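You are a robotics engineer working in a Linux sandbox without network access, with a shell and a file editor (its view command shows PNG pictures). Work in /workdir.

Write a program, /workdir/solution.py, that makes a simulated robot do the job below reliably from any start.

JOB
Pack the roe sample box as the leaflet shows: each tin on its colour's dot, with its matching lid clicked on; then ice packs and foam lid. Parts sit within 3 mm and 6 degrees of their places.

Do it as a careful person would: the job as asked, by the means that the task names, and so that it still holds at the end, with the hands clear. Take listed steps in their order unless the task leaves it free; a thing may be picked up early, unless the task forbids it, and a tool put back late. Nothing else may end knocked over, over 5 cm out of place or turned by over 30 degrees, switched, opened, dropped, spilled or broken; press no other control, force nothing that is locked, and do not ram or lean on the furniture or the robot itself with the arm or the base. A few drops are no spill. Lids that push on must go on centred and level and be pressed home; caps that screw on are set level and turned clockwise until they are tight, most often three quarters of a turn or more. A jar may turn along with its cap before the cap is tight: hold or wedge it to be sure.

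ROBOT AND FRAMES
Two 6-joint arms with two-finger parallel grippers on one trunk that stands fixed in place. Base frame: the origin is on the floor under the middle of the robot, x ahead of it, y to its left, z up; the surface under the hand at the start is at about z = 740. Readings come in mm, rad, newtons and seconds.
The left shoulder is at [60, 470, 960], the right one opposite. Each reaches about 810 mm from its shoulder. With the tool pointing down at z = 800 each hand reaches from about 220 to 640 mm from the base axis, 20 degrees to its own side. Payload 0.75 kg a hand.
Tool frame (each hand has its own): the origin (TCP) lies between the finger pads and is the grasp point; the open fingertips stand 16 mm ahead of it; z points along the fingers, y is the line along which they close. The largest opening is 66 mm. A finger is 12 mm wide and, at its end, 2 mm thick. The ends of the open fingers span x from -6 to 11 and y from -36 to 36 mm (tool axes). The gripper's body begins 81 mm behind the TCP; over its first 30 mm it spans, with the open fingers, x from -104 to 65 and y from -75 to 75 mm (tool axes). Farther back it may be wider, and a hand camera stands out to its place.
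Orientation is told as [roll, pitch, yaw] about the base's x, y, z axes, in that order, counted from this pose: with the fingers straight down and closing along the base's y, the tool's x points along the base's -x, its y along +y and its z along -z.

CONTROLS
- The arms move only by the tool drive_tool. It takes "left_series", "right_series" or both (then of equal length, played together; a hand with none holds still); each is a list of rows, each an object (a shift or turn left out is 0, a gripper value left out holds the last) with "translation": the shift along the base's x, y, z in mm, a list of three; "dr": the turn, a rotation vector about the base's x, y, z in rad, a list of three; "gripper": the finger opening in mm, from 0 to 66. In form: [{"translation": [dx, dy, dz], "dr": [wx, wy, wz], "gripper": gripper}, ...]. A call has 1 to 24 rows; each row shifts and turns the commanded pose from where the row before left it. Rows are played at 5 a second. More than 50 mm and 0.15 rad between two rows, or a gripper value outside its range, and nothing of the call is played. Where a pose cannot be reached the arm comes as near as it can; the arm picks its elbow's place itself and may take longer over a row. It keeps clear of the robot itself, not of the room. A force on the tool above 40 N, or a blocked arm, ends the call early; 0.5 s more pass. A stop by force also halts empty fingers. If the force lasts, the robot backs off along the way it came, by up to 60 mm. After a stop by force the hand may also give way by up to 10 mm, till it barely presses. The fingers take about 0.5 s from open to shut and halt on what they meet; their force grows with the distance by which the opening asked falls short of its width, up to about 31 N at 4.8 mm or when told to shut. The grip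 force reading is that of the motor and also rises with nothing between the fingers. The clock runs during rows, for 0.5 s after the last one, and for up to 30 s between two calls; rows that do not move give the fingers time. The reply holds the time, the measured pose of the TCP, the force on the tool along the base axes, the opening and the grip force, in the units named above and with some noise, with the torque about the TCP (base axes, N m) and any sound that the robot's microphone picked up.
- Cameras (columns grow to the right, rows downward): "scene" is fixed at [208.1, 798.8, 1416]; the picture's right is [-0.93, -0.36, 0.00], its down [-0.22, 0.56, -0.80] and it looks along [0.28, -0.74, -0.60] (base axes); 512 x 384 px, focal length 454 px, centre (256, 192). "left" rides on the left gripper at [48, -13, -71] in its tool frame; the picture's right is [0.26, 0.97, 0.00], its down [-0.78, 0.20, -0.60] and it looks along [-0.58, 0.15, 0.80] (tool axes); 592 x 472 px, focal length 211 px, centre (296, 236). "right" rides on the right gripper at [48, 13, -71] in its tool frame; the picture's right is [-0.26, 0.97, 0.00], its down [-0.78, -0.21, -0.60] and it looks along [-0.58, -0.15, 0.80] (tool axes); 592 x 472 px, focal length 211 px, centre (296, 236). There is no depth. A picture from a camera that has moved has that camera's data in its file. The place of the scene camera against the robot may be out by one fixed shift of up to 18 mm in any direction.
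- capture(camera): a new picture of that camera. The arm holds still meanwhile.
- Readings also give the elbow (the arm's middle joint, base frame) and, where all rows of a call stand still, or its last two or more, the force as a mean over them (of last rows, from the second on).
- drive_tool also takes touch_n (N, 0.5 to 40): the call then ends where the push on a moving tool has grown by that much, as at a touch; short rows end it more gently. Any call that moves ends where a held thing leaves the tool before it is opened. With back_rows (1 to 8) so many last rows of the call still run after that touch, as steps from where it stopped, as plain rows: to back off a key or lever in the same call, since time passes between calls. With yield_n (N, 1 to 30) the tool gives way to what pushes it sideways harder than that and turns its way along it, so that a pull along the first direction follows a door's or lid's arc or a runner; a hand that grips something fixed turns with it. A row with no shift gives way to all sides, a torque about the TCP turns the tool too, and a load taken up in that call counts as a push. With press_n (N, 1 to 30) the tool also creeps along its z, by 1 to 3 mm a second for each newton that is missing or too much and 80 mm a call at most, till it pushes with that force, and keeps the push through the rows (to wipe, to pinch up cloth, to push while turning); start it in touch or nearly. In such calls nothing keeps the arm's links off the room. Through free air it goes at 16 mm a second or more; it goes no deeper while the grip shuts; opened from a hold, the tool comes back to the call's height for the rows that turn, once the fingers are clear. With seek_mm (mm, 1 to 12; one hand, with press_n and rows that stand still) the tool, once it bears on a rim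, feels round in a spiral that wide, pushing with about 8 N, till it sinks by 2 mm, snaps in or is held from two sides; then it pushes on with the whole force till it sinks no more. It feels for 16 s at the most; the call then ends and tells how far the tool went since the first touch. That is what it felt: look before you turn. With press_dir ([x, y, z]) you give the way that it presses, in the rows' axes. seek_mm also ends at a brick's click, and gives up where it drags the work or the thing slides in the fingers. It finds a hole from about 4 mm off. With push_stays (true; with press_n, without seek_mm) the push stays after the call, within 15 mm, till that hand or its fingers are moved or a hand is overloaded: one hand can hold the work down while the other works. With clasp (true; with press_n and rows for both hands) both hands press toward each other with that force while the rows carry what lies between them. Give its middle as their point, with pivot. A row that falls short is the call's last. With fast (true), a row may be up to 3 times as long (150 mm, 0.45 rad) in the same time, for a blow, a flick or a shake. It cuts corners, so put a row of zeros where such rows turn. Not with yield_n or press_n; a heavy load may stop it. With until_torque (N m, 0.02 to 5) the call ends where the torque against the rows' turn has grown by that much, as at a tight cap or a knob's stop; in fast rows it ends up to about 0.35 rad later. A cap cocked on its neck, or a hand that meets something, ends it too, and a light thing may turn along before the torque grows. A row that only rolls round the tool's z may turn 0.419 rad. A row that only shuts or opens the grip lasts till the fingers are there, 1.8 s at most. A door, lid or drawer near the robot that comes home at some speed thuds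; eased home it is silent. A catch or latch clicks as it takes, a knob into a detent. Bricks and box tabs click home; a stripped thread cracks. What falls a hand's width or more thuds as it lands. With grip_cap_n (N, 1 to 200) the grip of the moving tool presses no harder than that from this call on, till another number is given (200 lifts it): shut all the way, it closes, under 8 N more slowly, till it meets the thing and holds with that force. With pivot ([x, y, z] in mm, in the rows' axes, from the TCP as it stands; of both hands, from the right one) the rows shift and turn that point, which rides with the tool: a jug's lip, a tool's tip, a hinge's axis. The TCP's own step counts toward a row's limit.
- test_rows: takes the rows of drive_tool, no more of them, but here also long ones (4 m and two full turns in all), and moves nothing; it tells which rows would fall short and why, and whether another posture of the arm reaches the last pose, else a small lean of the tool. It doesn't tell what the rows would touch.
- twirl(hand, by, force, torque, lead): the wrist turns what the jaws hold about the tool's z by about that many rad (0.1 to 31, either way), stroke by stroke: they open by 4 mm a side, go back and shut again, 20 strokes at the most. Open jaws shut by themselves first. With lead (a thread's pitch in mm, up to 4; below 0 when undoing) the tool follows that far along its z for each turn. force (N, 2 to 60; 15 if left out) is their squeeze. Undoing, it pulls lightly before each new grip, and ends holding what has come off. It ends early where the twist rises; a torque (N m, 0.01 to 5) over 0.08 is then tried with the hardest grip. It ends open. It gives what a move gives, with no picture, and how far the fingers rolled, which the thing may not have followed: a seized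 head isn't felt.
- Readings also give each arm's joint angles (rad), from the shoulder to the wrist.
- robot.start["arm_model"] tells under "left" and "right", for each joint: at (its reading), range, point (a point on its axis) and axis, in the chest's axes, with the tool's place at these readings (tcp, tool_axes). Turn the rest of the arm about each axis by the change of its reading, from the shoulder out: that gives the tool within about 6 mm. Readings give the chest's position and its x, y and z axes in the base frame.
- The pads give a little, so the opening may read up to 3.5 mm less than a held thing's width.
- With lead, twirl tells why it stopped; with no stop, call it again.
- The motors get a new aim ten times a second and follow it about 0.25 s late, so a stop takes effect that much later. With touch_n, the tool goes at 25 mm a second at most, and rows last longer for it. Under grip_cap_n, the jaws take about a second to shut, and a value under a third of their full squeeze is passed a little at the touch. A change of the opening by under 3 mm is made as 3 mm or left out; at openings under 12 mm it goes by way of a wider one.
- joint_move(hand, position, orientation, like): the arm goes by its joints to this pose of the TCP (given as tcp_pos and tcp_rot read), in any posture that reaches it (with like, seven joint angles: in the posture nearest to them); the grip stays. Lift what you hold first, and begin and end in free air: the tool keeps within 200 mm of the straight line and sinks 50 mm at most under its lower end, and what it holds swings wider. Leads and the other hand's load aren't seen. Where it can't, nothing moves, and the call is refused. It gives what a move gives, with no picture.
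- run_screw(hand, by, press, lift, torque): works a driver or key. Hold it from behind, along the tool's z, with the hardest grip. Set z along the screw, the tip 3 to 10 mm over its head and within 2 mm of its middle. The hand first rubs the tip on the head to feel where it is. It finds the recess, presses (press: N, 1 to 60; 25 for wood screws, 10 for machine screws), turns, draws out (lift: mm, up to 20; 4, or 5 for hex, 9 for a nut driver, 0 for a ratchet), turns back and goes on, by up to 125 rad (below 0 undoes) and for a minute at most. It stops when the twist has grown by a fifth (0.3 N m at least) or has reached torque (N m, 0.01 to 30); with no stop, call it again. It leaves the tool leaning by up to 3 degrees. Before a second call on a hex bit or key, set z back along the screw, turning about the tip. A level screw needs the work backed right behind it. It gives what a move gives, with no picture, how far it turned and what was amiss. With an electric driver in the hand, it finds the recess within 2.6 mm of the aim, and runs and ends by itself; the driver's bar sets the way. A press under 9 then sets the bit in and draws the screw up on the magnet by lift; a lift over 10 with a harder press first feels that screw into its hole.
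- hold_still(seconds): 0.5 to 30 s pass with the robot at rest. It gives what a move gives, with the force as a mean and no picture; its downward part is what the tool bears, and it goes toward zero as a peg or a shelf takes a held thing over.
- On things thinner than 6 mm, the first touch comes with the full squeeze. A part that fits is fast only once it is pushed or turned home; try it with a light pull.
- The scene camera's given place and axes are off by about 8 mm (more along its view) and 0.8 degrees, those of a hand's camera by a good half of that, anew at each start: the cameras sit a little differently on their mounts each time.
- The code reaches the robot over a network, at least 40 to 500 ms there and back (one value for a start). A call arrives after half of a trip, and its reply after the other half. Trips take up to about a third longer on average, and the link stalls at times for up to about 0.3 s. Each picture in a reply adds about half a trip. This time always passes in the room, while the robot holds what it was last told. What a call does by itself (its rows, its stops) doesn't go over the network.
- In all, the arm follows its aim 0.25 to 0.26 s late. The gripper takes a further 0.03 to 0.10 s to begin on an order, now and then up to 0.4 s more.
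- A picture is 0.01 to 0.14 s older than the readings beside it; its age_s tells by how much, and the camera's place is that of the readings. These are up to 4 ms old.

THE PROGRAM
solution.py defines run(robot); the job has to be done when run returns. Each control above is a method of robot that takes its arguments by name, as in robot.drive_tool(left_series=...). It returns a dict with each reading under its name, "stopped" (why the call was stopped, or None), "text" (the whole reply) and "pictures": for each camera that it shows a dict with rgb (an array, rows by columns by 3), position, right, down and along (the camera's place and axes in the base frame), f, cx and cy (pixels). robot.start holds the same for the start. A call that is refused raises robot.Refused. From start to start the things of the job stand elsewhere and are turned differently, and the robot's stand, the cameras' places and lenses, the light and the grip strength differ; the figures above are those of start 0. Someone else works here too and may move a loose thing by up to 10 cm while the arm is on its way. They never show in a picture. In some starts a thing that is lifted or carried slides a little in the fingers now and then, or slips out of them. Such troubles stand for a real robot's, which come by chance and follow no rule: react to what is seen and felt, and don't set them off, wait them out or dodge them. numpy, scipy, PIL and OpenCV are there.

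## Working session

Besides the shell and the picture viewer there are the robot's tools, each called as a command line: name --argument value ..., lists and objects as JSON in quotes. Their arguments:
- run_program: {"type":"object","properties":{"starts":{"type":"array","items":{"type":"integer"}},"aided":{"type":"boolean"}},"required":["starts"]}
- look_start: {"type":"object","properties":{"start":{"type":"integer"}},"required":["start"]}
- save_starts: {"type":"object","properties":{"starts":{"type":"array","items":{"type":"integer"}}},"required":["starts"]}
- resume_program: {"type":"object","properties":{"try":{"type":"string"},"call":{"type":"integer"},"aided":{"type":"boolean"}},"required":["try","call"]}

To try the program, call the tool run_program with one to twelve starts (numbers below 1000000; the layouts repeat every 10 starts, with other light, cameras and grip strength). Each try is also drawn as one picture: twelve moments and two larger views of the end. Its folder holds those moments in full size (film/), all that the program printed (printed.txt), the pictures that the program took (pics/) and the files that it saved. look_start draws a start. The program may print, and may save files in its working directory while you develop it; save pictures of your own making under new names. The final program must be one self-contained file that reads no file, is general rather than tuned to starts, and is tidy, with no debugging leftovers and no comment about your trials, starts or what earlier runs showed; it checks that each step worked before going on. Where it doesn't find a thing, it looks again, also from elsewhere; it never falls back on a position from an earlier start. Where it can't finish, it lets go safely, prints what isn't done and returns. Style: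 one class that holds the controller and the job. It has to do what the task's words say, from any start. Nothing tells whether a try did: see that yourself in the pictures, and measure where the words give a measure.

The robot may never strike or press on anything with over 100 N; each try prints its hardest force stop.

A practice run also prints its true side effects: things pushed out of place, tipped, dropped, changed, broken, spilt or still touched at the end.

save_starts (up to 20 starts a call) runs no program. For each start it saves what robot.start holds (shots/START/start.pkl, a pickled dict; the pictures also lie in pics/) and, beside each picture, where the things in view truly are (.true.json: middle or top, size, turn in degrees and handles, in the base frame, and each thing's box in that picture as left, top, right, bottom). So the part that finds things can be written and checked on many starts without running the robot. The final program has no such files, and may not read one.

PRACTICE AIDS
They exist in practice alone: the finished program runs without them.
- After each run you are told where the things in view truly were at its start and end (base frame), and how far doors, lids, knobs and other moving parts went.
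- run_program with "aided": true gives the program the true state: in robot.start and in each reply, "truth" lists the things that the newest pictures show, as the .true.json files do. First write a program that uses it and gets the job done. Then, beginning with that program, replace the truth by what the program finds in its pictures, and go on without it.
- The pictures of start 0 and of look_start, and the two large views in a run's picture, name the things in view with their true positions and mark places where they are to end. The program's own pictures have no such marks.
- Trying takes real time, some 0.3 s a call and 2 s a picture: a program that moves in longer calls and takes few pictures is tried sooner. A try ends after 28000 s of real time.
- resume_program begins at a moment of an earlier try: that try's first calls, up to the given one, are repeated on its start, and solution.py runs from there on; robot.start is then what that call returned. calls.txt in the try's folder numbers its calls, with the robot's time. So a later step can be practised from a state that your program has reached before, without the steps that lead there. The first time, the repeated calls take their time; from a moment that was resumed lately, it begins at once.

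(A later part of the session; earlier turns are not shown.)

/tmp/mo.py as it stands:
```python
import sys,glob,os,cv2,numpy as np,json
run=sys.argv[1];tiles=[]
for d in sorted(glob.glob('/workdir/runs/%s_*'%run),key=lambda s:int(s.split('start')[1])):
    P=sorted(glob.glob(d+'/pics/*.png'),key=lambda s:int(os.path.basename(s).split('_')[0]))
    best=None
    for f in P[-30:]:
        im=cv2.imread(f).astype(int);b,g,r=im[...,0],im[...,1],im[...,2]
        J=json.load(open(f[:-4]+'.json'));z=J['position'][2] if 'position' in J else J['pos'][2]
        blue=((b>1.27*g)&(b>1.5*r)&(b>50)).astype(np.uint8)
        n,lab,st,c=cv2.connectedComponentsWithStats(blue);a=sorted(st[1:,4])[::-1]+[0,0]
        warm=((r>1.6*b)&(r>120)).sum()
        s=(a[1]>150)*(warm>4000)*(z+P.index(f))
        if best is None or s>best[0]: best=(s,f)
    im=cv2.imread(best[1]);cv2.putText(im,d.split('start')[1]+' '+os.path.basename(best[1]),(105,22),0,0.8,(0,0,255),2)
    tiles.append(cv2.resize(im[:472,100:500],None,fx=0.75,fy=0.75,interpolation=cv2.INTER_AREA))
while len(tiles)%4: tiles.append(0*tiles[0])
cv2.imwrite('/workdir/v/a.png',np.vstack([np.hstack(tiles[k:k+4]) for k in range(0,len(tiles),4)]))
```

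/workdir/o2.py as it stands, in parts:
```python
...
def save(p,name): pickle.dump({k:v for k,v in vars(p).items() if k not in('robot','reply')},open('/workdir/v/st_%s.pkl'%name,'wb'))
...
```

run_program --starts '[20140,21351,22562,23773,24984,26195,27306,28517,29728,30939]'

```text
start 20140: the program ran to its end; ended at 1098 s after 703 calls; force stops 0; side effects: none; picture: runs/052_start20140/film.png
truly, at the start (base frame, mm): orange roe tin middle [610.0, 222.0, 757.0], turned -104.0 degrees; orange roe tin middle [347.0, -46.0, 757.0], turned 19.0 degrees; black roe tin middle [518.0, 229.0, 757.0], turned 9.0 degrees; black roe tin middle [571.0, 125.0, 757.0], turned -61.0 degrees; yellow roe tin middle [627.0, 322.0, 757.0], turned 77.0 degrees; yellow roe tin middle [294.0, 214.0, 757.0], turned -66.0 degrees; small ice pack middle [431.0, 148.0, 760.0], turned -162.0 degrees; small ice pack middle [316.0, -174.0, 760.0], turned -153.0 degrees; foam box lid middle [526.0, -493.0, 762.0], turned -19.0 degrees; orange tin lid middle [480.0, 311.0, 746.0], turned 82.0 degrees; orange tin lid middle [640.0, 421.0, 746.0], turned 80.0 degrees; black tin lid middle [383.0, 262.0, 746.0], turned 75.0 degrees; black tin lid middle [265.0, -90.0, 746.0], turned -14.0 degrees; yellow tin lid middle [307.0, 79.0, 746.0], turned 115.0 degrees; yellow tin lid middle [400.0, 353.0, 746.0], turned -64.0 degrees; foam sample box middle [495.0, -100.0, 771.0], turned -90.0 degrees
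truly, at the end (base frame, mm): orange roe tin middle [531.0, -28.0, 771.0], turned -147.0 degrees; orange roe tin middle [462.0, -28.0, 771.0], turned 15.0 degrees; black roe tin middle [462.0, -98.0, 771.0], turned -36.0 degrees; black roe tin middle [532.0, -98.0, 771.0], turned -90.0 degrees; yellow roe tin middle [533.0, -168.0, 771.0], turned 174.0 degrees; small ice pack middle [497.0, 23.0, 774.0], turned -180.0 degrees; foam box lid middle [497.0, -98.0, 817.0], turned 90.0 degrees; orange tin lid middle [531.0, -28.0, 784.0], turned 173.0 degrees; orange tin lid middle [462.0, -28.0, 785.0], turned 81.0 degrees; black tin lid middle [532.0, -98.0, 784.0], turned 78.0 degrees; black tin lid middle [462.0, -98.0, 784.0], turned -102.0 degrees; yellow tin lid middle [533.0, -168.0, 784.0], turned 85.0 degrees

start 21351: the program ran to its end; ended at 961 s after 706 calls; force stops 0; side effects: none; picture: runs/052_start21351/film.png
truly, at the start (base frame, mm): orange roe tin middle [572.0, 336.0, 757.0], turned 36.0 degrees; orange roe tin middle [504.0, 60.0, 757.0], turned 20.0 degrees; black roe tin middle [404.0, 102.0, 757.0], turned 63.0 degrees; black roe tin middle [649.0, 134.0, 757.0], turned 110.0 degrees; yellow roe tin middle [462.0, 242.0, 757.0], turned 40.0 degrees; yellow roe tin middle [296.0, -46.0, 757.0], turned -145.0 degrees; small ice pack middle [323.0, -147.0, 760.0], turned -169.0 degrees; small ice pack middle [317.0, -228.0, 760.0], turned -26.0 degrees; foam box lid middle [447.0, -585.0, 762.0], turned 19.0 degrees; orange tin lid middle [274.0, 302.0, 746.0], turned 173.0 degrees; orange tin lid middle [727.0, 253.0, 746.0], turned -35.0 degrees; black tin lid middle [312.0, 210.0, 746.0], turned 11.0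 degrees; black tin lid middle [301.0, 88.0, 746.0], turned -60.0 degrees; yellow tin lid middle [477.0, 371.0, 746.0], turned 169.0 degrees; yellow tin lid middle [546.0, 170.0, 746.0], turned 146.0 degrees; foam sample box middle [495.0, -150.0, 771.0], turned -90.0 degrees
truly, at the end (base frame, mm): black roe tin middle [531.0, -148.0, 771.0], turned 47.0 degrees; yellow roe tin middle [532.0, -218.0, 771.0], turned -22.0 degrees; small ice pack middle [496.0, -269.0, 774.0], turned -180.0 degrees; small ice pack middle [496.0, -26.0, 774.0], turned 180.0 degrees; foam box lid middle [496.0, -149.0, 817.0], turned 90.0 degrees; orange tin lid middle [462.0, -78.0, 784.0], turned -98.0 degrees; black tin lid middle [461.0, -148.0, 784.0], turned 43.0 degrees; black tin lid middle [531.0, -148.0, 784.0], turned -104.0 degrees; yellow tin lid middle [532.0, -218.0, 784.0], turned 92.0 degrees; yellow tin lid middle [461.0, -217.0, 784.0], turned 84.0 degrees; foam sample box middle [497.0, -148.0, 771.0], turned -90.0 degrees

start 22562: the program ran to its end; ended at 1150 s after 724 calls; force stops 0; side effects: none; picture: runs/052_start22562/film.png
truly, at the start (base frame, mm): orange roe tin middle [620.0, 256.0, 757.0], turned -94.0 degrees; orange roe tin middle [541.0, 173.0, 757.0], turned -134.0 degrees; black roe tin middle [466.0, 371.0, 757.0], turned -11.0 degrees; black roe tin middle [698.0, 243.0, 757.0], turned 52.0 degrees; yellow roe tin middle [534.0, 282.0, 757.0], turned 138.0 degrees; yellow roe tin middle [447.0, 177.0, 757.0], turned 24.0 degrees; small ice pack middle [308.0, -111.0, 760.0], turned -74.0 degrees; small ice pack middle [401.0, -167.0, 760.0], turned 112.0 degrees; foam box lid middle [482.0, -495.0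, 762.0], turned -146.0 degrees; orange tin lid middle [364.0, 311.0, 746.0], turned -122.0 degrees; orange tin lid middle [383.0, 23.0, 746.0], turned -105.0 degrees; black tin lid middle [639.0, 405.0, 746.0], turned -14.0 degrees; black tin lid middle [330.0, 143.0, 746.0], turned 87.0 degrees; yellow tin lid middle [447.0, 465.0, 746.0], turned -172.0 degrees; yellow tin lid middle [448.0, 266.0, 746.0], turned -86.0 degrees; foam sample box middle [545.0, -50.0, 771.0], turned -90.0 degrees
truly, at the end (base frame, mm): orange roe tin middle [580.0, 23.0, 771.0], turned -126.0 degrees; orange roe tin middle [509.0, 23.0, 771.0], turned -119.0 degrees; black roe tin middle [509.0, -47.0, 771.0], turned -69.0 degrees; black roe tin middle [579.0, -47.0, 771.0], turned 7.0 degrees; yellow roe tin middle [579.0, -117.0, 771.0], turned -65.0 degrees; small ice pack middle [544.0, 73.0, 774.0], turned -180.0 degrees; foam box lid middle [545.0, -49.0, 817.0], turned 90.0 degrees; orange tin lid middle [580.0, 23.0, 784.0], turned 147.0 degrees; orange tin lid middle [509.0, 23.0, 784.0], turned -75.0 degrees; black tin lid middle [509.0, -47.0, 784.0], turned -28.0 degrees; black tin lid middle [579.0, -47.0, 784.0], turned 57.0 degrees; yellow tin lid middle [579.0, -117.0, 784.0], turned 134.0 degrees
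Trying again at step 1: it did not go in

start 23773: the program ran to its end; ended at 1008 s after 710 calls; force stops 0; side effects: none; picture: runs/052_start23773/film.png
truly, at the start (base frame, mm): orange roe tin middle [567.0, 360.0, 757.0], turned -89.0 degrees; orange roe tin middle [643.0, 422.0, 757.0], turned -177.0 degrees; black roe tin middle [495.0, 331.0, 757.0], turned 146.0 degrees; black roe tin middle [731.0, 272.0, 757.0], turned -8.0 degrees; yellow roe tin middle [564.0, 471.0, 757.0], turned 108.0 degrees; yellow roe tin middle [301.0, 168.0, 757.0], turned -118.0 degrees; small ice pack middle [275.0, -104.0, 760.0], turned 105.0 degrees; small ice pack middle [623.0, 6.0, 760.0], turned -85.0 degrees; foam box lid middle [458.0, -408.0, 762.0], turned -131.0 degrees; orange tin lid middle [310.0, 293.0, 746.0], turned 178.0 degrees; orange tin lid middle [329.0, 63.0, 746.0], turned 107.0 degrees; black tin lid middle [350.0, 421.0, 746.0], turned -12.0 degrees; black tin lid middle [400.0, 239.0, 746.0], turned -98.0 degrees; yellow tin lid middle [488.0, 207.0, 746.0], turned 84.0 degrees; yellow tin lid middle [403.0, 339.0, 746.0], turned -21.0 degrees; foam sample box middle [495.0, 0.0, 771.0], turned -90.0 degrees
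truly, at the end (base frame, mm): orange roe tin middle [460.0, 71.0, 771.0], turned -104.0 degrees; orange roe tin middle [529.0, 72.0, 771.0], turned 139.0 degrees; black roe tin middle [459.0, 2.0, 771.0], turned 157.0 degrees; black roe tin middle [529.0, 2.0, 771.0], turned -39.0 degrees; yellow roe tin middle [528.0, -68.0, 771.0], turned -134.0 degrees; small ice pack middle [494.0, 124.0, 774.0], turned 0.0 degrees; foam box lid middle [493.0, 1.0, 817.0], turned 90.0 degrees; orange tin lid middle [529.0, 72.0, 784.0], turned -124.0 degrees; orange tin lid middle [460.0, 71.0, 785.0], turned 121.0 degrees; black tin lid middle [529.0, 2.0, 784.0], turned -134.0 degrees; black tin lid middle [459.0, 2.0, 784.0], turned -99.0 degrees; yellow tin lid middle [528.0, -68.0, 784.0], turned 128.0 degrees
Trying again at step 3: it did not go in
Trying again at step 6: it did not go in
Trying again at step 11: it did not go in
Trying again at step 14: it was not where it had been seen

start 24984: the program ran to its end; ended at 907 s after 651 calls; force stops 0; side effects: none; picture: runs/052_start24984/film.png
truly, at the start (base frame, mm): orange roe tin middle [379.0, 84.0, 757.0], turned -77.0 degrees; orange roe tin middle [514.0, -76.0, 757.0], turned -81.0 degrees; black roe tin middle [589.0, 115.0, 757.0], turned -47.0 degrees; black roe tin middle [647.0, -255.0, 757.0], turned -20.0 degrees; yellow roe tin middle [281.0, 15.0, 757.0], turned 66.0 degrees; yellow roe tin middle [512.0, 206.0, 757.0], turned -132.0 degrees; small ice pack middle [337.0, -240.0, 760.0], turned -93.0 degrees; small ice pack middle [324.0, -401.0, 760.0], turned 39.0 degrees; foam box lid middle [386.0, -681.0, 762.0], turned -80.0 degrees; orange tin lid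 middle [360.0, 231.0, 746.0], turned 153.0 degrees; orange tin lid middle [276.0, -226.0, 746.0], turned -164.0 degrees; black tin lid middle [575.0, 19.0, 746.0], turned 25.0 degrees; black tin lid middle [291.0, -112.0, 746.0], turned 61.0 degrees; yellow tin lid middle [243.0, 112.0, 746.0], turned -52.0 degrees; yellow tin lid middle [383.0, -19.0, 746.0], turned 120.0 degrees; foam sample box middle [495.0, -300.0, 771.0], turned -90.0 degrees
truly, at the end (base frame, mm): orange roe tin middle [532.0, -230.0, 771.0], turned -111.0 degrees; black roe tin middle [532.0, -300.0, 771.0], turned 11.0 degrees; small ice pack middle [498.0, -177.0, 774.0], turned 180.0 degrees; small ice pack middle [497.0, -422.0, 774.0], turned 0.0 degrees; foam box lid middle [496.0, -300.0, 817.0], turned 90.0 degrees; orange tin lid middle [532.0, -230.0, 784.0], turned 77.0 degrees; orange tin lid middle [462.0, -229.0, 784.0], turned -151.0 degrees; black tin lid middle [532.0, -300.0, 784.0], turned -36.0 degrees; black tin lid middle [462.0, -300.0, 784.0], turned 31.0 degrees; yellow tin lid middle [462.0, -369.0, 784.0], turned 177.0 degrees; yellow tin lid middle [532.0, -370.0, 784.0], turned 74.0 degrees; foam sample box middle [497.0, -300.0, 771.0], turned -90.0 degrees

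start 26195: the program ran to its end; ended at 1321 s after 781 calls; force stops 0; side effects: none; picture: runs/052_start26195/film.png
truly, at the start (base frame, mm): orange roe tin middle [554.0, 190.0, 757.0], turned -128.0 degrees; orange roe tin middle [552.0, 105.0, 757.0], turned 6.0 degrees; black roe tin middle [715.0, 213.0, 757.0], turned 118.0 degrees; black roe tin middle [633.0, 109.0, 757.0], turned -57.0 degrees; yellow roe tin middle [638.0, 297.0, 757.0], turned -99.0 degrees; yellow roe tin middle [552.0, 305.0, 757.0], turned -24.0 degrees; small ice pack middle [318.0, -94.0, 760.0], turned -83.0 degrees; small ice pack middle [397.0, -161.0, 760.0], turned 93.0 degrees; foam box lid middle [510.0, -538.0, 762.0], turned 159.0 degrees; orange tin lid middle [338.0, 179.0, 746.0], turned 107.0 degrees; orange tin lid middle [458.0, 73.0, 746.0], turned -51.0 degrees; black tin lid middle [446.0, 325.0, 746.0], turned 176.0 degrees; black tin lid middle [333.0, 31.0, 746.0], turned -32.0 degrees; yellow tin lid middle [355.0, 309.0, 746.0], turned -107.0 degrees; yellow tin lid middle [443.0, 161.0, 746.0], turned -14.0 degrees; foam sample box middle [545.0, -150.0, 771.0], turned -90.0 degrees
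truly, at the end (base frame, mm): orange roe tin middle [583.0, -78.0, 771.0], turned -53.0 degrees; black roe tin middle [583.0, -148.0, 771.0], turned 101.0 degrees; yellow roe tin middle [581.0, -218.0, 771.0], turned -55.0 degrees; small ice pack middle [548.0, -270.0, 774.0], turned 180.0 degrees; small ice pack middle [547.0, -26.0, 774.0], turned -1.0 degrees; foam box lid middle [547.0, -149.0, 817.0], turned -90.0 degrees; orange tin lid middle [583.0, -78.0, 784.0], turned 48.0 degrees; orange tin lid middle [511.0, -78.0, 784.0], turned 40.0 degrees; black tin lid middle [583.0, -148.0, 784.0], turned 115.0 degrees; black tin lid middle [512.0, -147.0, 784.0], turned -61.0 degrees; yellow tin lid middle [581.0, -218.0, 784.0], turned -104.0 degrees; yellow tin lid middle [512.0, -218.0, 784.0], turned -72.0 degrees; foam sample box middle [547.0, -148.0, 771.0], turned -90.0 degrees

start 27306: the program ran to its end; ended at 1140 s after 731 calls; force stops 0; side effects: none; picture: runs/052_start27306/film.png
truly, at the start (base frame, mm): orange roe tin middle [352.0, 313.0, 757.0], turned 54.0 degrees; orange roe tin middle [463.0, 479.0, 757.0], turned -164.0 degrees; black roe tin middle [505.0, 383.0, 757.0], turned -14.0 degrees; black roe tin middle [645.0, 216.0, 757.0], turned -13.0 degrees; yellow roe tin middle [617.0, 328.0, 757.0], turned 94.0 degrees; yellow roe tin middle [551.0, 197.0, 757.0], turned -143.0 degrees; small ice pack middle [376.0, -35.0, 760.0], turned 170.0 degrees; small ice pack middle [378.0, -162.0, 760.0], turned -107.0 degrees; foam box lid middle [536.0, -350.0, 762.0], turned 5.0 degrees; orange tin lid middle [397.0, 49.0, 746.0], turned 47.0 degrees; orange tin lid middle [388.0, 156.0, 746.0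], turned 31.0 degrees; black tin lid middle [591.0, 417.0, 746.0], turned -34.0 degrees; black tin lid middle [481.0, 294.0, 746.0], turned 150.0 degrees; yellow tin lid middle [344.0, 466.0, 746.0], turned 43.0 degrees; yellow tin lid middle [746.0, 256.0, 746.0], turned -66.0 degrees; foam sample box middle [545.0, -50.0, 771.0], turned -90.0 degrees
truly, at the end (base frame, mm): orange roe tin middle [578.0, 22.0, 771.0], turned -36.0 degrees; black roe tin middle [578.0, -48.0, 771.0], turned -89.0 degrees; yellow roe tin middle [509.0, -119.0, 771.0], turned 3.0 degrees; small ice pack middle [376.0, -35.0, 760.0], turned 170.0 degrees; small ice pack middle [378.0, -162.0, 760.0], turned -107.0 degrees; foam box lid middle [536.0, -350.0, 762.0], turned 5.0 degrees; orange tin lid middle [509.0, 21.0, 784.0], turned 45.0 degrees; orange tin lid middle [578.0, 22.0, 784.0], turned 117.0 degrees; black tin lid middle [508.0, -48.0, 784.0], turned -111.0 degrees; black tin lid middle [578.0, -48.0, 784.0], turned -147.0 degrees; yellow tin lid middle [509.0, -119.0, 784.0], turned -18.0 degrees; yellow tin lid middle [833.0, 218.0, 746.0], turned -69.0 degrees
Trying again at step 8: it did not go in
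Trying again at step 10: it did not go in
Trying again at step 12: it was not where it had been seen
Not packed: yellow tin lid, ice pack, ice pack, foam lid (none was found within reach)

start 28517: the program ran to its end; ended at 1175 s after 720 calls; force stops 0; side effects: none; picture: runs/052_start28517/film.png
truly, at the start (base frame, mm): orange roe tin middle [537.0, 337.0, 757.0], turned -99.0 degrees; orange roe tin middle [578.0, 252.0, 757.0], turned 177.0 degrees; black roe tin middle [504.0, 166.0, 757.0], turned -141.0 degrees; black roe tin middle [678.0, 144.0, 757.0], turned -114.0 degrees; yellow roe tin middle [638.0, 328.0, 757.0], turned -164.0 degrees; yellow roe tin middle [424.0, 469.0, 757.0], turned -125.0 degrees; small ice pack middle [319.0, 120.0, 760.0], turned 176.0 degrees; small ice pack middle [320.0, -67.0, 760.0], turned 79.0 degrees; foam box lid middle [449.0, -442.0, 762.0], turned 123.0 degrees; orange tin lid middle [375.0, 260.0, 746.0], turned 103.0 degrees; orange tin lid middle [425.0, 181.0, 746.0], turned -9.0 degrees; black tin lid middle [457.0, 339.0, 746.0], turned -83.0 degrees; black tin lid middle [287.0, 196.0, 746.0], turned -51.0 degrees; yellow tin lid middle [303.0, 374.0, 746.0], turned -180.0 degrees; yellow tin lid middle [575.0, 423.0, 746.0], turned 135.0 degrees; foam sample box middle [495.0, -50.0, 771.0], turned -90.0 degrees
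truly, at the end (base frame, mm): orange roe tin middle [530.0, 22.0, 771.0], turned -157.0 degrees; orange roe tin middle [460.0, 22.0, 771.0], turned 178.0 degrees; black roe tin middle [531.0, -47.0, 771.0], turned -98.0 degrees; black roe tin middle [460.0, -48.0, 771.0], turned -175.0 degrees; yellow roe tin middle [531.0, -118.0, 771.0], turned 130.0 degrees; small ice pack middle [495.0, 74.0, 774.0], turned -180.0 degrees; foam box lid middle [495.0, -49.0, 817.0], turned 90.0 degrees; orange tin lid middle [530.0, 22.0, 784.0], turned 166.0 degrees; orange tin lid middle [460.0, 23.0, 785.0], turned 35.0 degrees; black tin lid middle [531.0, -47.0, 784.0], turned -38.0 degrees; black tin lid middle [460.0, -48.0, 784.0], turned 64.0 degrees; yellow tin lid middle [531.0, -118.0, 785.0], turned 0.0 degrees
Trying again at step 10: it did not go in
Trying again at step 15: it slipped out of the fingers
Trying again at step 15: the right arm did not get there

start 29728: the program ran to its end; ended at 1155 s after 760 calls; force stops 0; side effects: none; picture: runs/052_start29728/film.png
truly, at the start (base frame, mm): orange roe tin middle [649.0, 222.0, 757.0], turned 165.0 degrees; orange roe tin middle [421.0, 380.0, 757.0], turned -79.0 degrees; black roe tin middle [771.0, 311.0, 757.0], turned 139.0 degrees; black roe tin middle [516.0, 199.0, 757.0], turned -163.0 degrees; yellow roe tin middle [676.0, 299.0, 757.0], turned 73.0 degrees; yellow roe tin middle [373.0, 301.0, 757.0], turned -89.0 degrees; small ice pack middle [274.0, -95.0, 760.0], turned 88.0 degrees; small ice pack middle [367.0, -79.0, 760.0], turned 93.0 degrees; foam box lid middle [526.0, -467.0, 762.0], turned -84.0 degrees; orange tin lid middle [343.0, 143.0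, 746.0], turned 123.0 degrees; orange tin lid middle [511.0, 116.0, 746.0], turned -59.0 degrees; black tin lid middle [295.0, 397.0, 746.0], turned 80.0 degrees; black tin lid middle [291.0, 31.0, 746.0], turned 47.0 degrees; yellow tin lid middle [294.0, 226.0, 746.0], turned -83.0 degrees; yellow tin lid middle [560.0, 276.0, 746.0], turned 179.0 degrees; foam sample box middle [495.0, -100.0, 771.0], turned -90.0 degrees
truly, at the end (base frame, mm): orange roe tin middle [532.0, -28.0, 771.0], turned 134.0 degrees; orange roe tin middle [461.0, -28.0, 771.0], turned -140.0 degrees; black roe tin middle [463.0, -98.0, 771.0], turned 138.0 degrees; black roe tin middle [533.0, -98.0, 771.0], turned 153.0 degrees; yellow roe tin middle [532.0, -168.0, 771.0], turned -149.0 degrees; small ice pack middle [496.0, 24.0, 774.0], turned 180.0 degrees; foam box lid middle [498.0, -98.0, 817.0], turned -90.0 degrees; orange tin lid middle [532.0, -28.0, 784.0], turned 109.0 degrees; orange tin lid middle [461.0, -28.0, 784.0], turned -16.0 degrees; black tin lid middle [533.0, -98.0, 784.0], turned 95.0 degrees; black tin lid middle [463.0, -98.0, 784.0], turned 19.0 degrees; yellow tin lid middle [532.0, -168.0, 785.0], turned -97.0 degrees

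start 30939: the program ran to its end; ended at 1396 s after 834 calls; force stops 0; side effects: none; picture: runs/052_start30939/film.png
truly, at the start (base frame, mm): orange roe tin middle [435.0, 111.0, 757.0], turned -158.0 degrees; orange roe tin middle [637.0, 232.0, 757.0], turned -116.0 degrees; black roe tin middle [699.0, 350.0, 757.0], turned -59.0 degrees; black roe tin middle [603.0, 97.0, 757.0], turned 178.0 degrees; yellow roe tin middle [423.0, 319.0, 757.0], turned 157.0 degrees; yellow roe tin middle [675.0, 75.0, 757.0], turned -161.0 degrees; small ice pack middle [361.0, -97.0, 760.0], turned -166.0 degrees; small ice pack middle [365.0, -285.0, 760.0], turned -159.0 degrees; foam box lid middle [527.0, -529.0, 762.0], turned 162.0 degrees; orange tin lid middle [354.0, 3.0, 746.0], turned -60.0 degrees; orange tin lid middle [361.0, 200.0, 746.0], turned 10.0 degrees; black tin lid middle [457.0, 230.0, 746.0], turned -132.0 degrees; black tin lid middle [341.0, 84.0, 746.0], turned -5.0 degrees; yellow tin lid middle [339.0, 347.0, 746.0], turned -58.0 degrees; yellow tin lid middle [521.0, 85.0, 746.0], turned 0.0 degrees; foam sample box middle [545.0, -150.0, 771.0], turned -90.0 degrees
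truly, at the end (base frame, mm): black roe tin middle [580.0, -150.0, 771.0], turned 44.0 degrees; yellow roe tin middle [581.0, -220.0, 771.0], turned 139.0 degrees; small ice pack middle [543.0, -28.0, 774.0], turned -179.0 degrees; small ice pack middle [547.0, -272.0, 774.0], turned -179.0 degrees; foam box lid middle [545.0, -150.0, 817.0], turned -89.0 degrees; orange tin lid middle [508.0, -80.0, 784.0], turned -88.0 degrees; orange tin lid middle [579.0, -80.0, 785.0], turned 12.0 degrees; black tin lid middle [510.0, -150.0, 784.0], turned 170.0 degrees; black tin lid middle [580.0, -150.0, 784.0], turned -32.0 degrees; yellow tin lid middle [581.0, -220.0, 785.0], turned -176.0 degrees; yellow tin lid middle [511.0, -220.0, 784.0], turned -54.0 degrees
Trying again at step 1: it was not where it had been seen
```

```bash
cd /workdir && cmp solution.py keep/solution_final_b.py && echo same && ls runs | tail -12 && ls runs/052_start27306 && cat runs/052_start27306/printed.txt && wc -l solution.py
```

```text
same
051_start5892
051_start92
052_start20140
052_start21351
052_start22562
052_start23773
052_start24984
052_start26195
052_start27306
052_start28517
052_start29728
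052_start30939
calls.txt
film
film.png
pics
printed.txt
solution.py
Trying again at step 8: it did not go in
Trying again at step 10: it did not go in
Trying again at step 12: it was not where it had been seen
Not packed: yellow tin lid, ice pack, ice pack, foam lid (none was found within reach)
1866 solution.py
```

```bash
cd /workdir && python3 /tmp/mo.py 052; ls -la v/a.png; ls runs/052_start27306/pics | tail -30; tail -40 runs/052_start27306/calls.txt | cut -c1-200
```

```text
-rw-r--r-- 1 agent agent 1614826 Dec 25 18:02 v/a.png
752_right.json
752_right.png
754_right.json
754_right.png
756_right.json
756_right.png
758_right.json
758_right.png
760_right.json
760_right.png
762_right.json
762_right.png
764_right.json
764_right.png
767_right.json
767_right.png
769_right.json
769_right.png
771_right.json
771_right.png
773_right.json
773_right.png
775_right.json
775_right.png
777_right.json
777_right.png
779_right.json
779_right.png
782_right.json
782_right.png
692 1062.8 s capture
693 1065.0 s drive_tool
694 1065.2 s capture
695 1067.3 s drive_tool
696 1067.5 s capture
697 1069.7 s drive_tool
698 1069.8 s capture
699 1074.0 s drive_tool
700 1078.0 s drive_tool
701 1078.1 s capture
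702 1080.3 s drive_tool
703 1080.5 s capture
704 1082.4 s drive_tool
705 1082.6 s capture
706 1084.6 s drive_tool
707 1084.7 s capture
708 1086.7 s drive_tool
709 1086.8 s capture
710 1088.8 s drive_tool
711 1089.0 s capture
712 1091.0 s drive_tool
713 1091.1 s capture
714 1096.8 s drive_tool
715 1097.8 s drive_tool
716 1098.0 s capture
717 1100.2 s drive_tool
718 1100.3 s capture
719 1102.5 s drive_tool
720 1102.7 s capture
721 1104.7 s drive_tool
722 1104.8 s capture
723 1107.1 s drive_tool
724 1107.2 s capture
725 1109.4 s drive_tool
726 1109.6 s capture
727 1111.8 s drive_tool
728 1111.9 s capture
729 1114.1 s drive_tool
730 1114.3 s capture
731 1139.9 s drive_tool
```

View /workdir/runs/052_start27306/film.png

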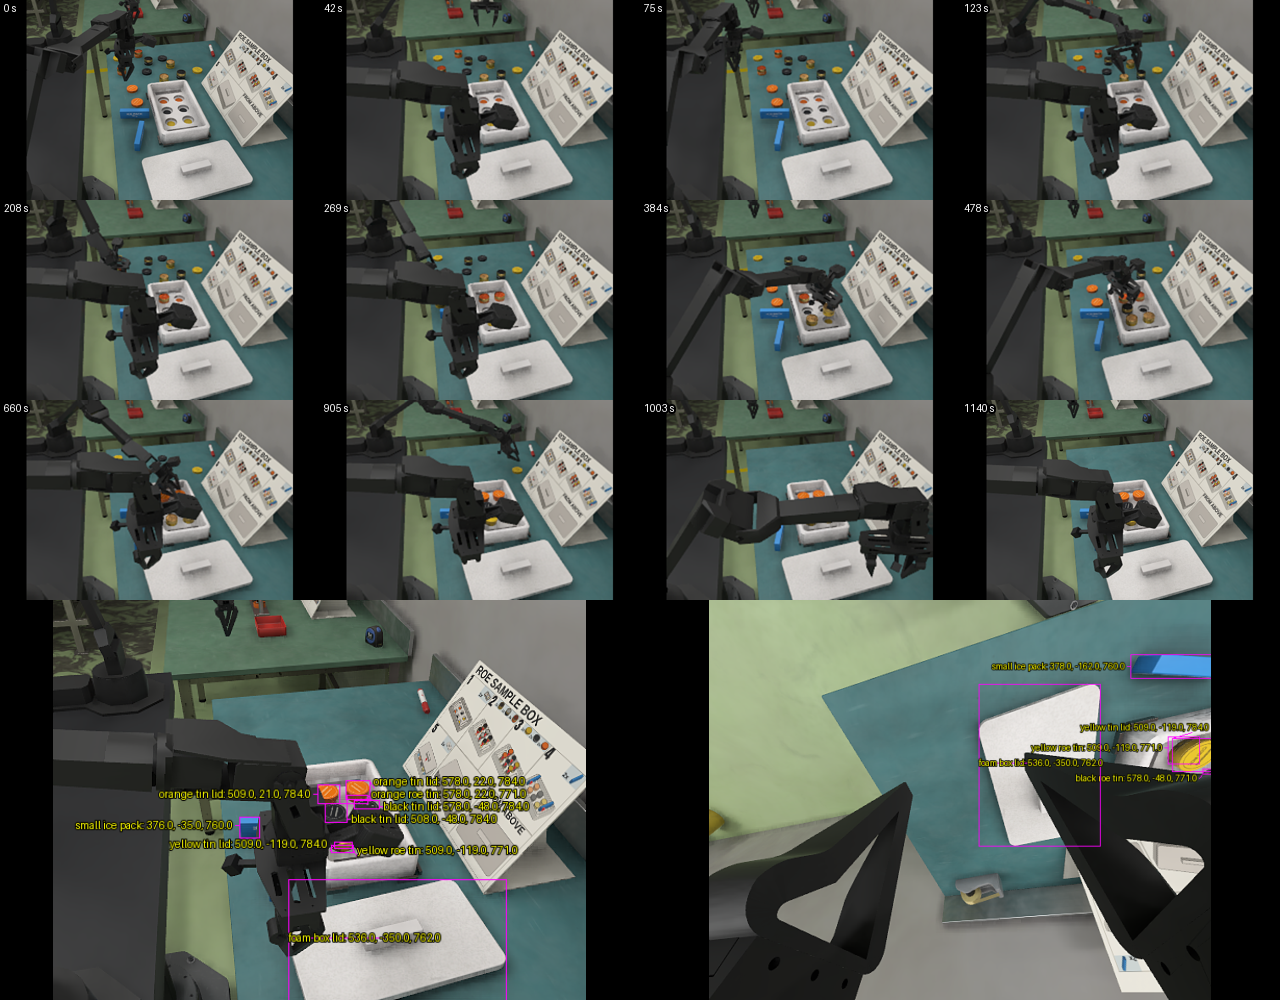

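View /workdir/v/a.png

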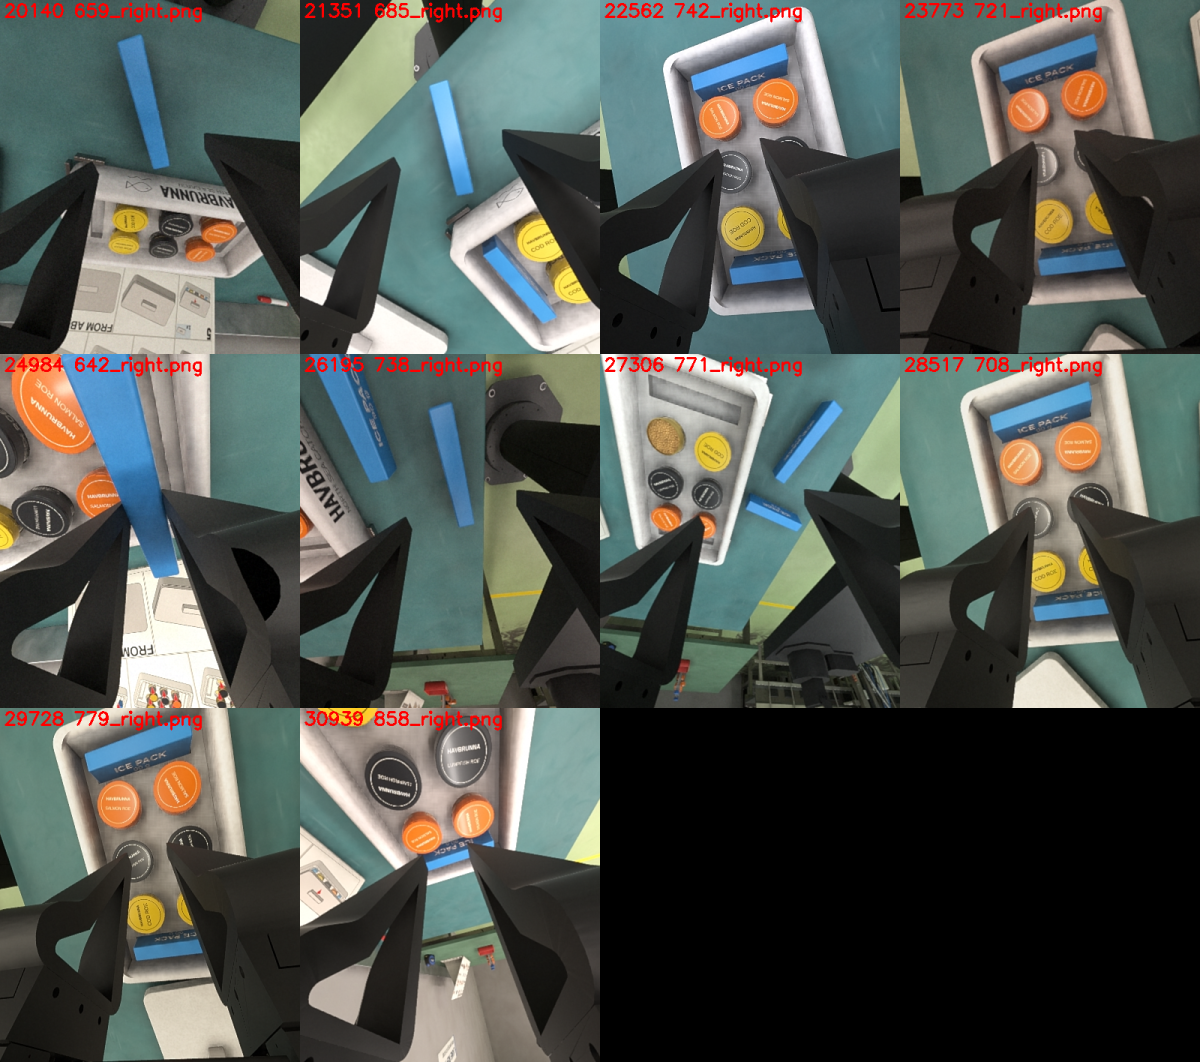

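```bash
cd /workdir && awk '$2>=820 && $2<=935' runs/052_start27306/calls.txt | awk '{printf "%s:%s:%s  ", $1,$2,$4} END{print ""}'; ls runs/052_start27306/pics/*.png | sed 's/.*\///' | tr '\n' ' ' | tail -c 2200; echo; cat runs/052_start27306/pics/782_right.json; ls runs/052_start27306/film
```

```text
542:827.2:drive_tool  543:828.1:drive_tool  544:829.4:drive_tool  545:829.5:capture  546:832.5:drive_tool  547:833.6:drive_tool  548:834.4:drive_tool  549:835.3:drive_tool  550:836.2:drive_tool  551:837.5:drive_tool  552:839.6:drive_tool  553:844.8:drive_tool  554:850.2:drive_tool  555:851.3:drive_tool  556:852.6:drive_tool  557:852.7:capture  558:854.9:drive_tool  559:855.0:capture  560:856.9:drive_tool  561:857.1:capture  562:859.3:drive_tool  563:860.3:drive_tool  564:861.2:drive_tool  565:862.5:drive_tool  566:866.4:drive_tool  567:866.6:capture  568:868.6:drive_tool  569:868.8:capture  570:870.2:drive_tool  571:871.5:drive_tool  572:872.5:drive_tool  573:872.7:capture  574:873.9:drive_tool  575:874.7:drive_tool  576:875.6:drive_tool  577:875.8:capture  578:877.1:drive_tool  579:877.3:capture  580:878.4:drive_tool  581:879.7:drive_tool  582:881.8:drive_tool  583:881.9:capture  584:883.4:drive_tool  585:884.9:drive_tool  586:886.6:drive_tool  587:887.9:drive_tool  588:889.1:drive_tool  589:890.2:drive_tool  590:892.3:drive_tool  591:894.2:drive_tool  592:898.5:drive_tool  593:903.1:drive_tool  594:904.2:drive_tool  595:905.2:drive_tool  596:905.4:capture  597:907.5:drive_tool  598:907.7:capture  599:911.0:drive_tool  600:911.1:capture  601:913.2:drive_tool  602:913.4:capture  603:921.0:drive_tool  604:921.1:capture  605:923.1:drive_tool  606:923.3:capture  607:925.3:drive_tool  608:925.4:capture  609:927.4:drive_tool  610:927.6:capture  611:929.6:drive_tool  612:929.8:capture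  613:931.8:drive_tool  614:932.0:capture  615:933.9:drive_tool  616:934.3:capture  
0_right.png 192_right.png 199_right.png 201_right.png 205_right.png 209_right.png 214_right.png 219_left.png 221_left.png 223_left.png 230_left.png 242_right.png 244_right.png 246_right.png 254_right.png 257_right.png 261_right.png 265_right.png 272_right.png 277_left.png 279_left.png 281_left.png 287_left.png 299_right.png 301_right.png 304_right.png 312_right.png 314_right.png 318_right.png 322_right.png 328_right.png 332_left.png 334_left.png 336_left.png 344_left.png 356_right.png 359_right.png 361_right.png 368_right.png 370_right.png 374_right.png 378_right.png 383_right.png 389_left.png 391_left.png 393_left.png 399_left.png 401_left.png 405_left.png 409_left.png 412_left.png 416_left.png 427_left.png 429_left.png 431_left.png 438_left.png 440_left.png 444_left.png 448_left.png 452_left.png 454_left.png 458_left.png 462_left.png 464_left.png 470_left.png 482_left.png 484_left.png 486_left.png 494_left.png 496_left.png 500_left.png 504_left.png 506_left.png 513_left.png 525_left.png 527_left.png 529_left.png 535_left.png 537_left.png 541_left.png 545_left.png 549_left.png 552_left.png 556_left.png 560_left.png 562_left.png 567_left.png 579_left.png 581_left.png 584_left.png 591_left.png 603_right.png 605_right.png 607_right.png 614_right.png 616_right.png 620_right.png 624_right.png 626_right.png 630_right.png 644_left.png 646_left.png 648_left.png 650_left.png 652_left.png 654_left.png 656_left.png 658_left.png 660_left.png 662_left.png 664_left.png 667_left.png 669_left.png 671_left.png 673_left.png 675_left.png 678_left.png 680_left.png 682_left.png 686_right.png 688_right.png 690_right.png 692_right.png 694_right.png 696_right.png 698_right.png 701_right.png 703_right.png 705_right.png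 707_right.png 709_right.png 711_right.png 713_right.png 715_right.png 719_left.png 721_left.png 723_left.png 725_left.png 727_left.png 729_left.png 731_left.png 734_left.png 736_left.png 739_left.png 741_left.png 743_left.png 745_left.png 747_left.png 749_left.png 752_right.png 754_right.png 756_right.png 758_right.png 760_right.png 762_right.png 764_right.png 767_right.png 769_right.png 771_right.png 773_right.png 775_right.png 777_right.png 779_right.png 782_right.png 
{"position": [524.2, -659.2, 1044.8], "right": [-0.7083, 0.7058, -0.0165], "down": [0.5629, 0.5788, 0.59], "along": [0.426, 0.4086, -0.8072], "f": 210.6, "cx": 296.0, "cy": 236.0, "age_s": 0.027}00_0s.png
01_42s.png
02_75s.png
03_123s.png
04_208s.png
05_269s.png
06_384s.png
07_478s.png
08_660s.png
09_905s.png
10_1003s.png
11_1140s.png
```

```bash
cd /workdir && python3 - <<'E'
from PIL import Image, ImageDraw
d='runs/052_start27306/'
names=['film/08_660s.png','film/09_905s.png','pics/579_left.png','pics/644_left.png','pics/646_left.png','pics/648_left.png']
W=Image.new('RGB',(592*3,472*2))
for i,n in enumerate(names):
    im=Image.open(d+n).convert('RGB').resize((592,472))
    ImageDraw.Draw(im).text((5,5),n,fill=(255,0,0))
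    W.paste(im,(592*(i%3),472*(i//3)))
W.save('v/b.png')
E
for n in 579 644 646 648; do cat runs/052_start27306/pics/${n}_left.json; echo; done
```

```text
{"position": [305.1, 522.4, 890.1], "right": [0.797, 0.6004, -0.0651], "down": [0.4238, -0.4793, 0.7685], "along": [0.4302, -0.6401, -0.6365], "f": 210.6, "cx": 296.0, "cy": 236.0, "age_s": 0.03}
{"position": [656.2, 270.0, 847.0], "right": [0.1368, 0.9844, -0.1104], "down": [0.1756, 0.0855, 0.9807], "along": [0.9749, -0.1536, -0.1612], "f": 210.6, "cx": 296.0, "cy": 236.0, "age_s": 0.042}
{"position": [652.9, 269.3, 818.5], "right": [0.1443, 0.9836, -0.1082], "down": [0.1742, 0.0824, 0.9813], "along": [0.9741, -0.1604, -0.1594], "f": 210.6, "cx": 296.0, "cy": 236.0, "age_s": 0.034}
{"position": [575.5, 301.8, 977.7], "right": [0.1461, 0.9883, -0.0433], "down": [0.5633, -0.0472, 0.8249], "along": [0.8132, -0.1449, -0.5636], "f": 210.6, "cx": 296.0, "cy": 236.0, "age_s": 0.02}
```

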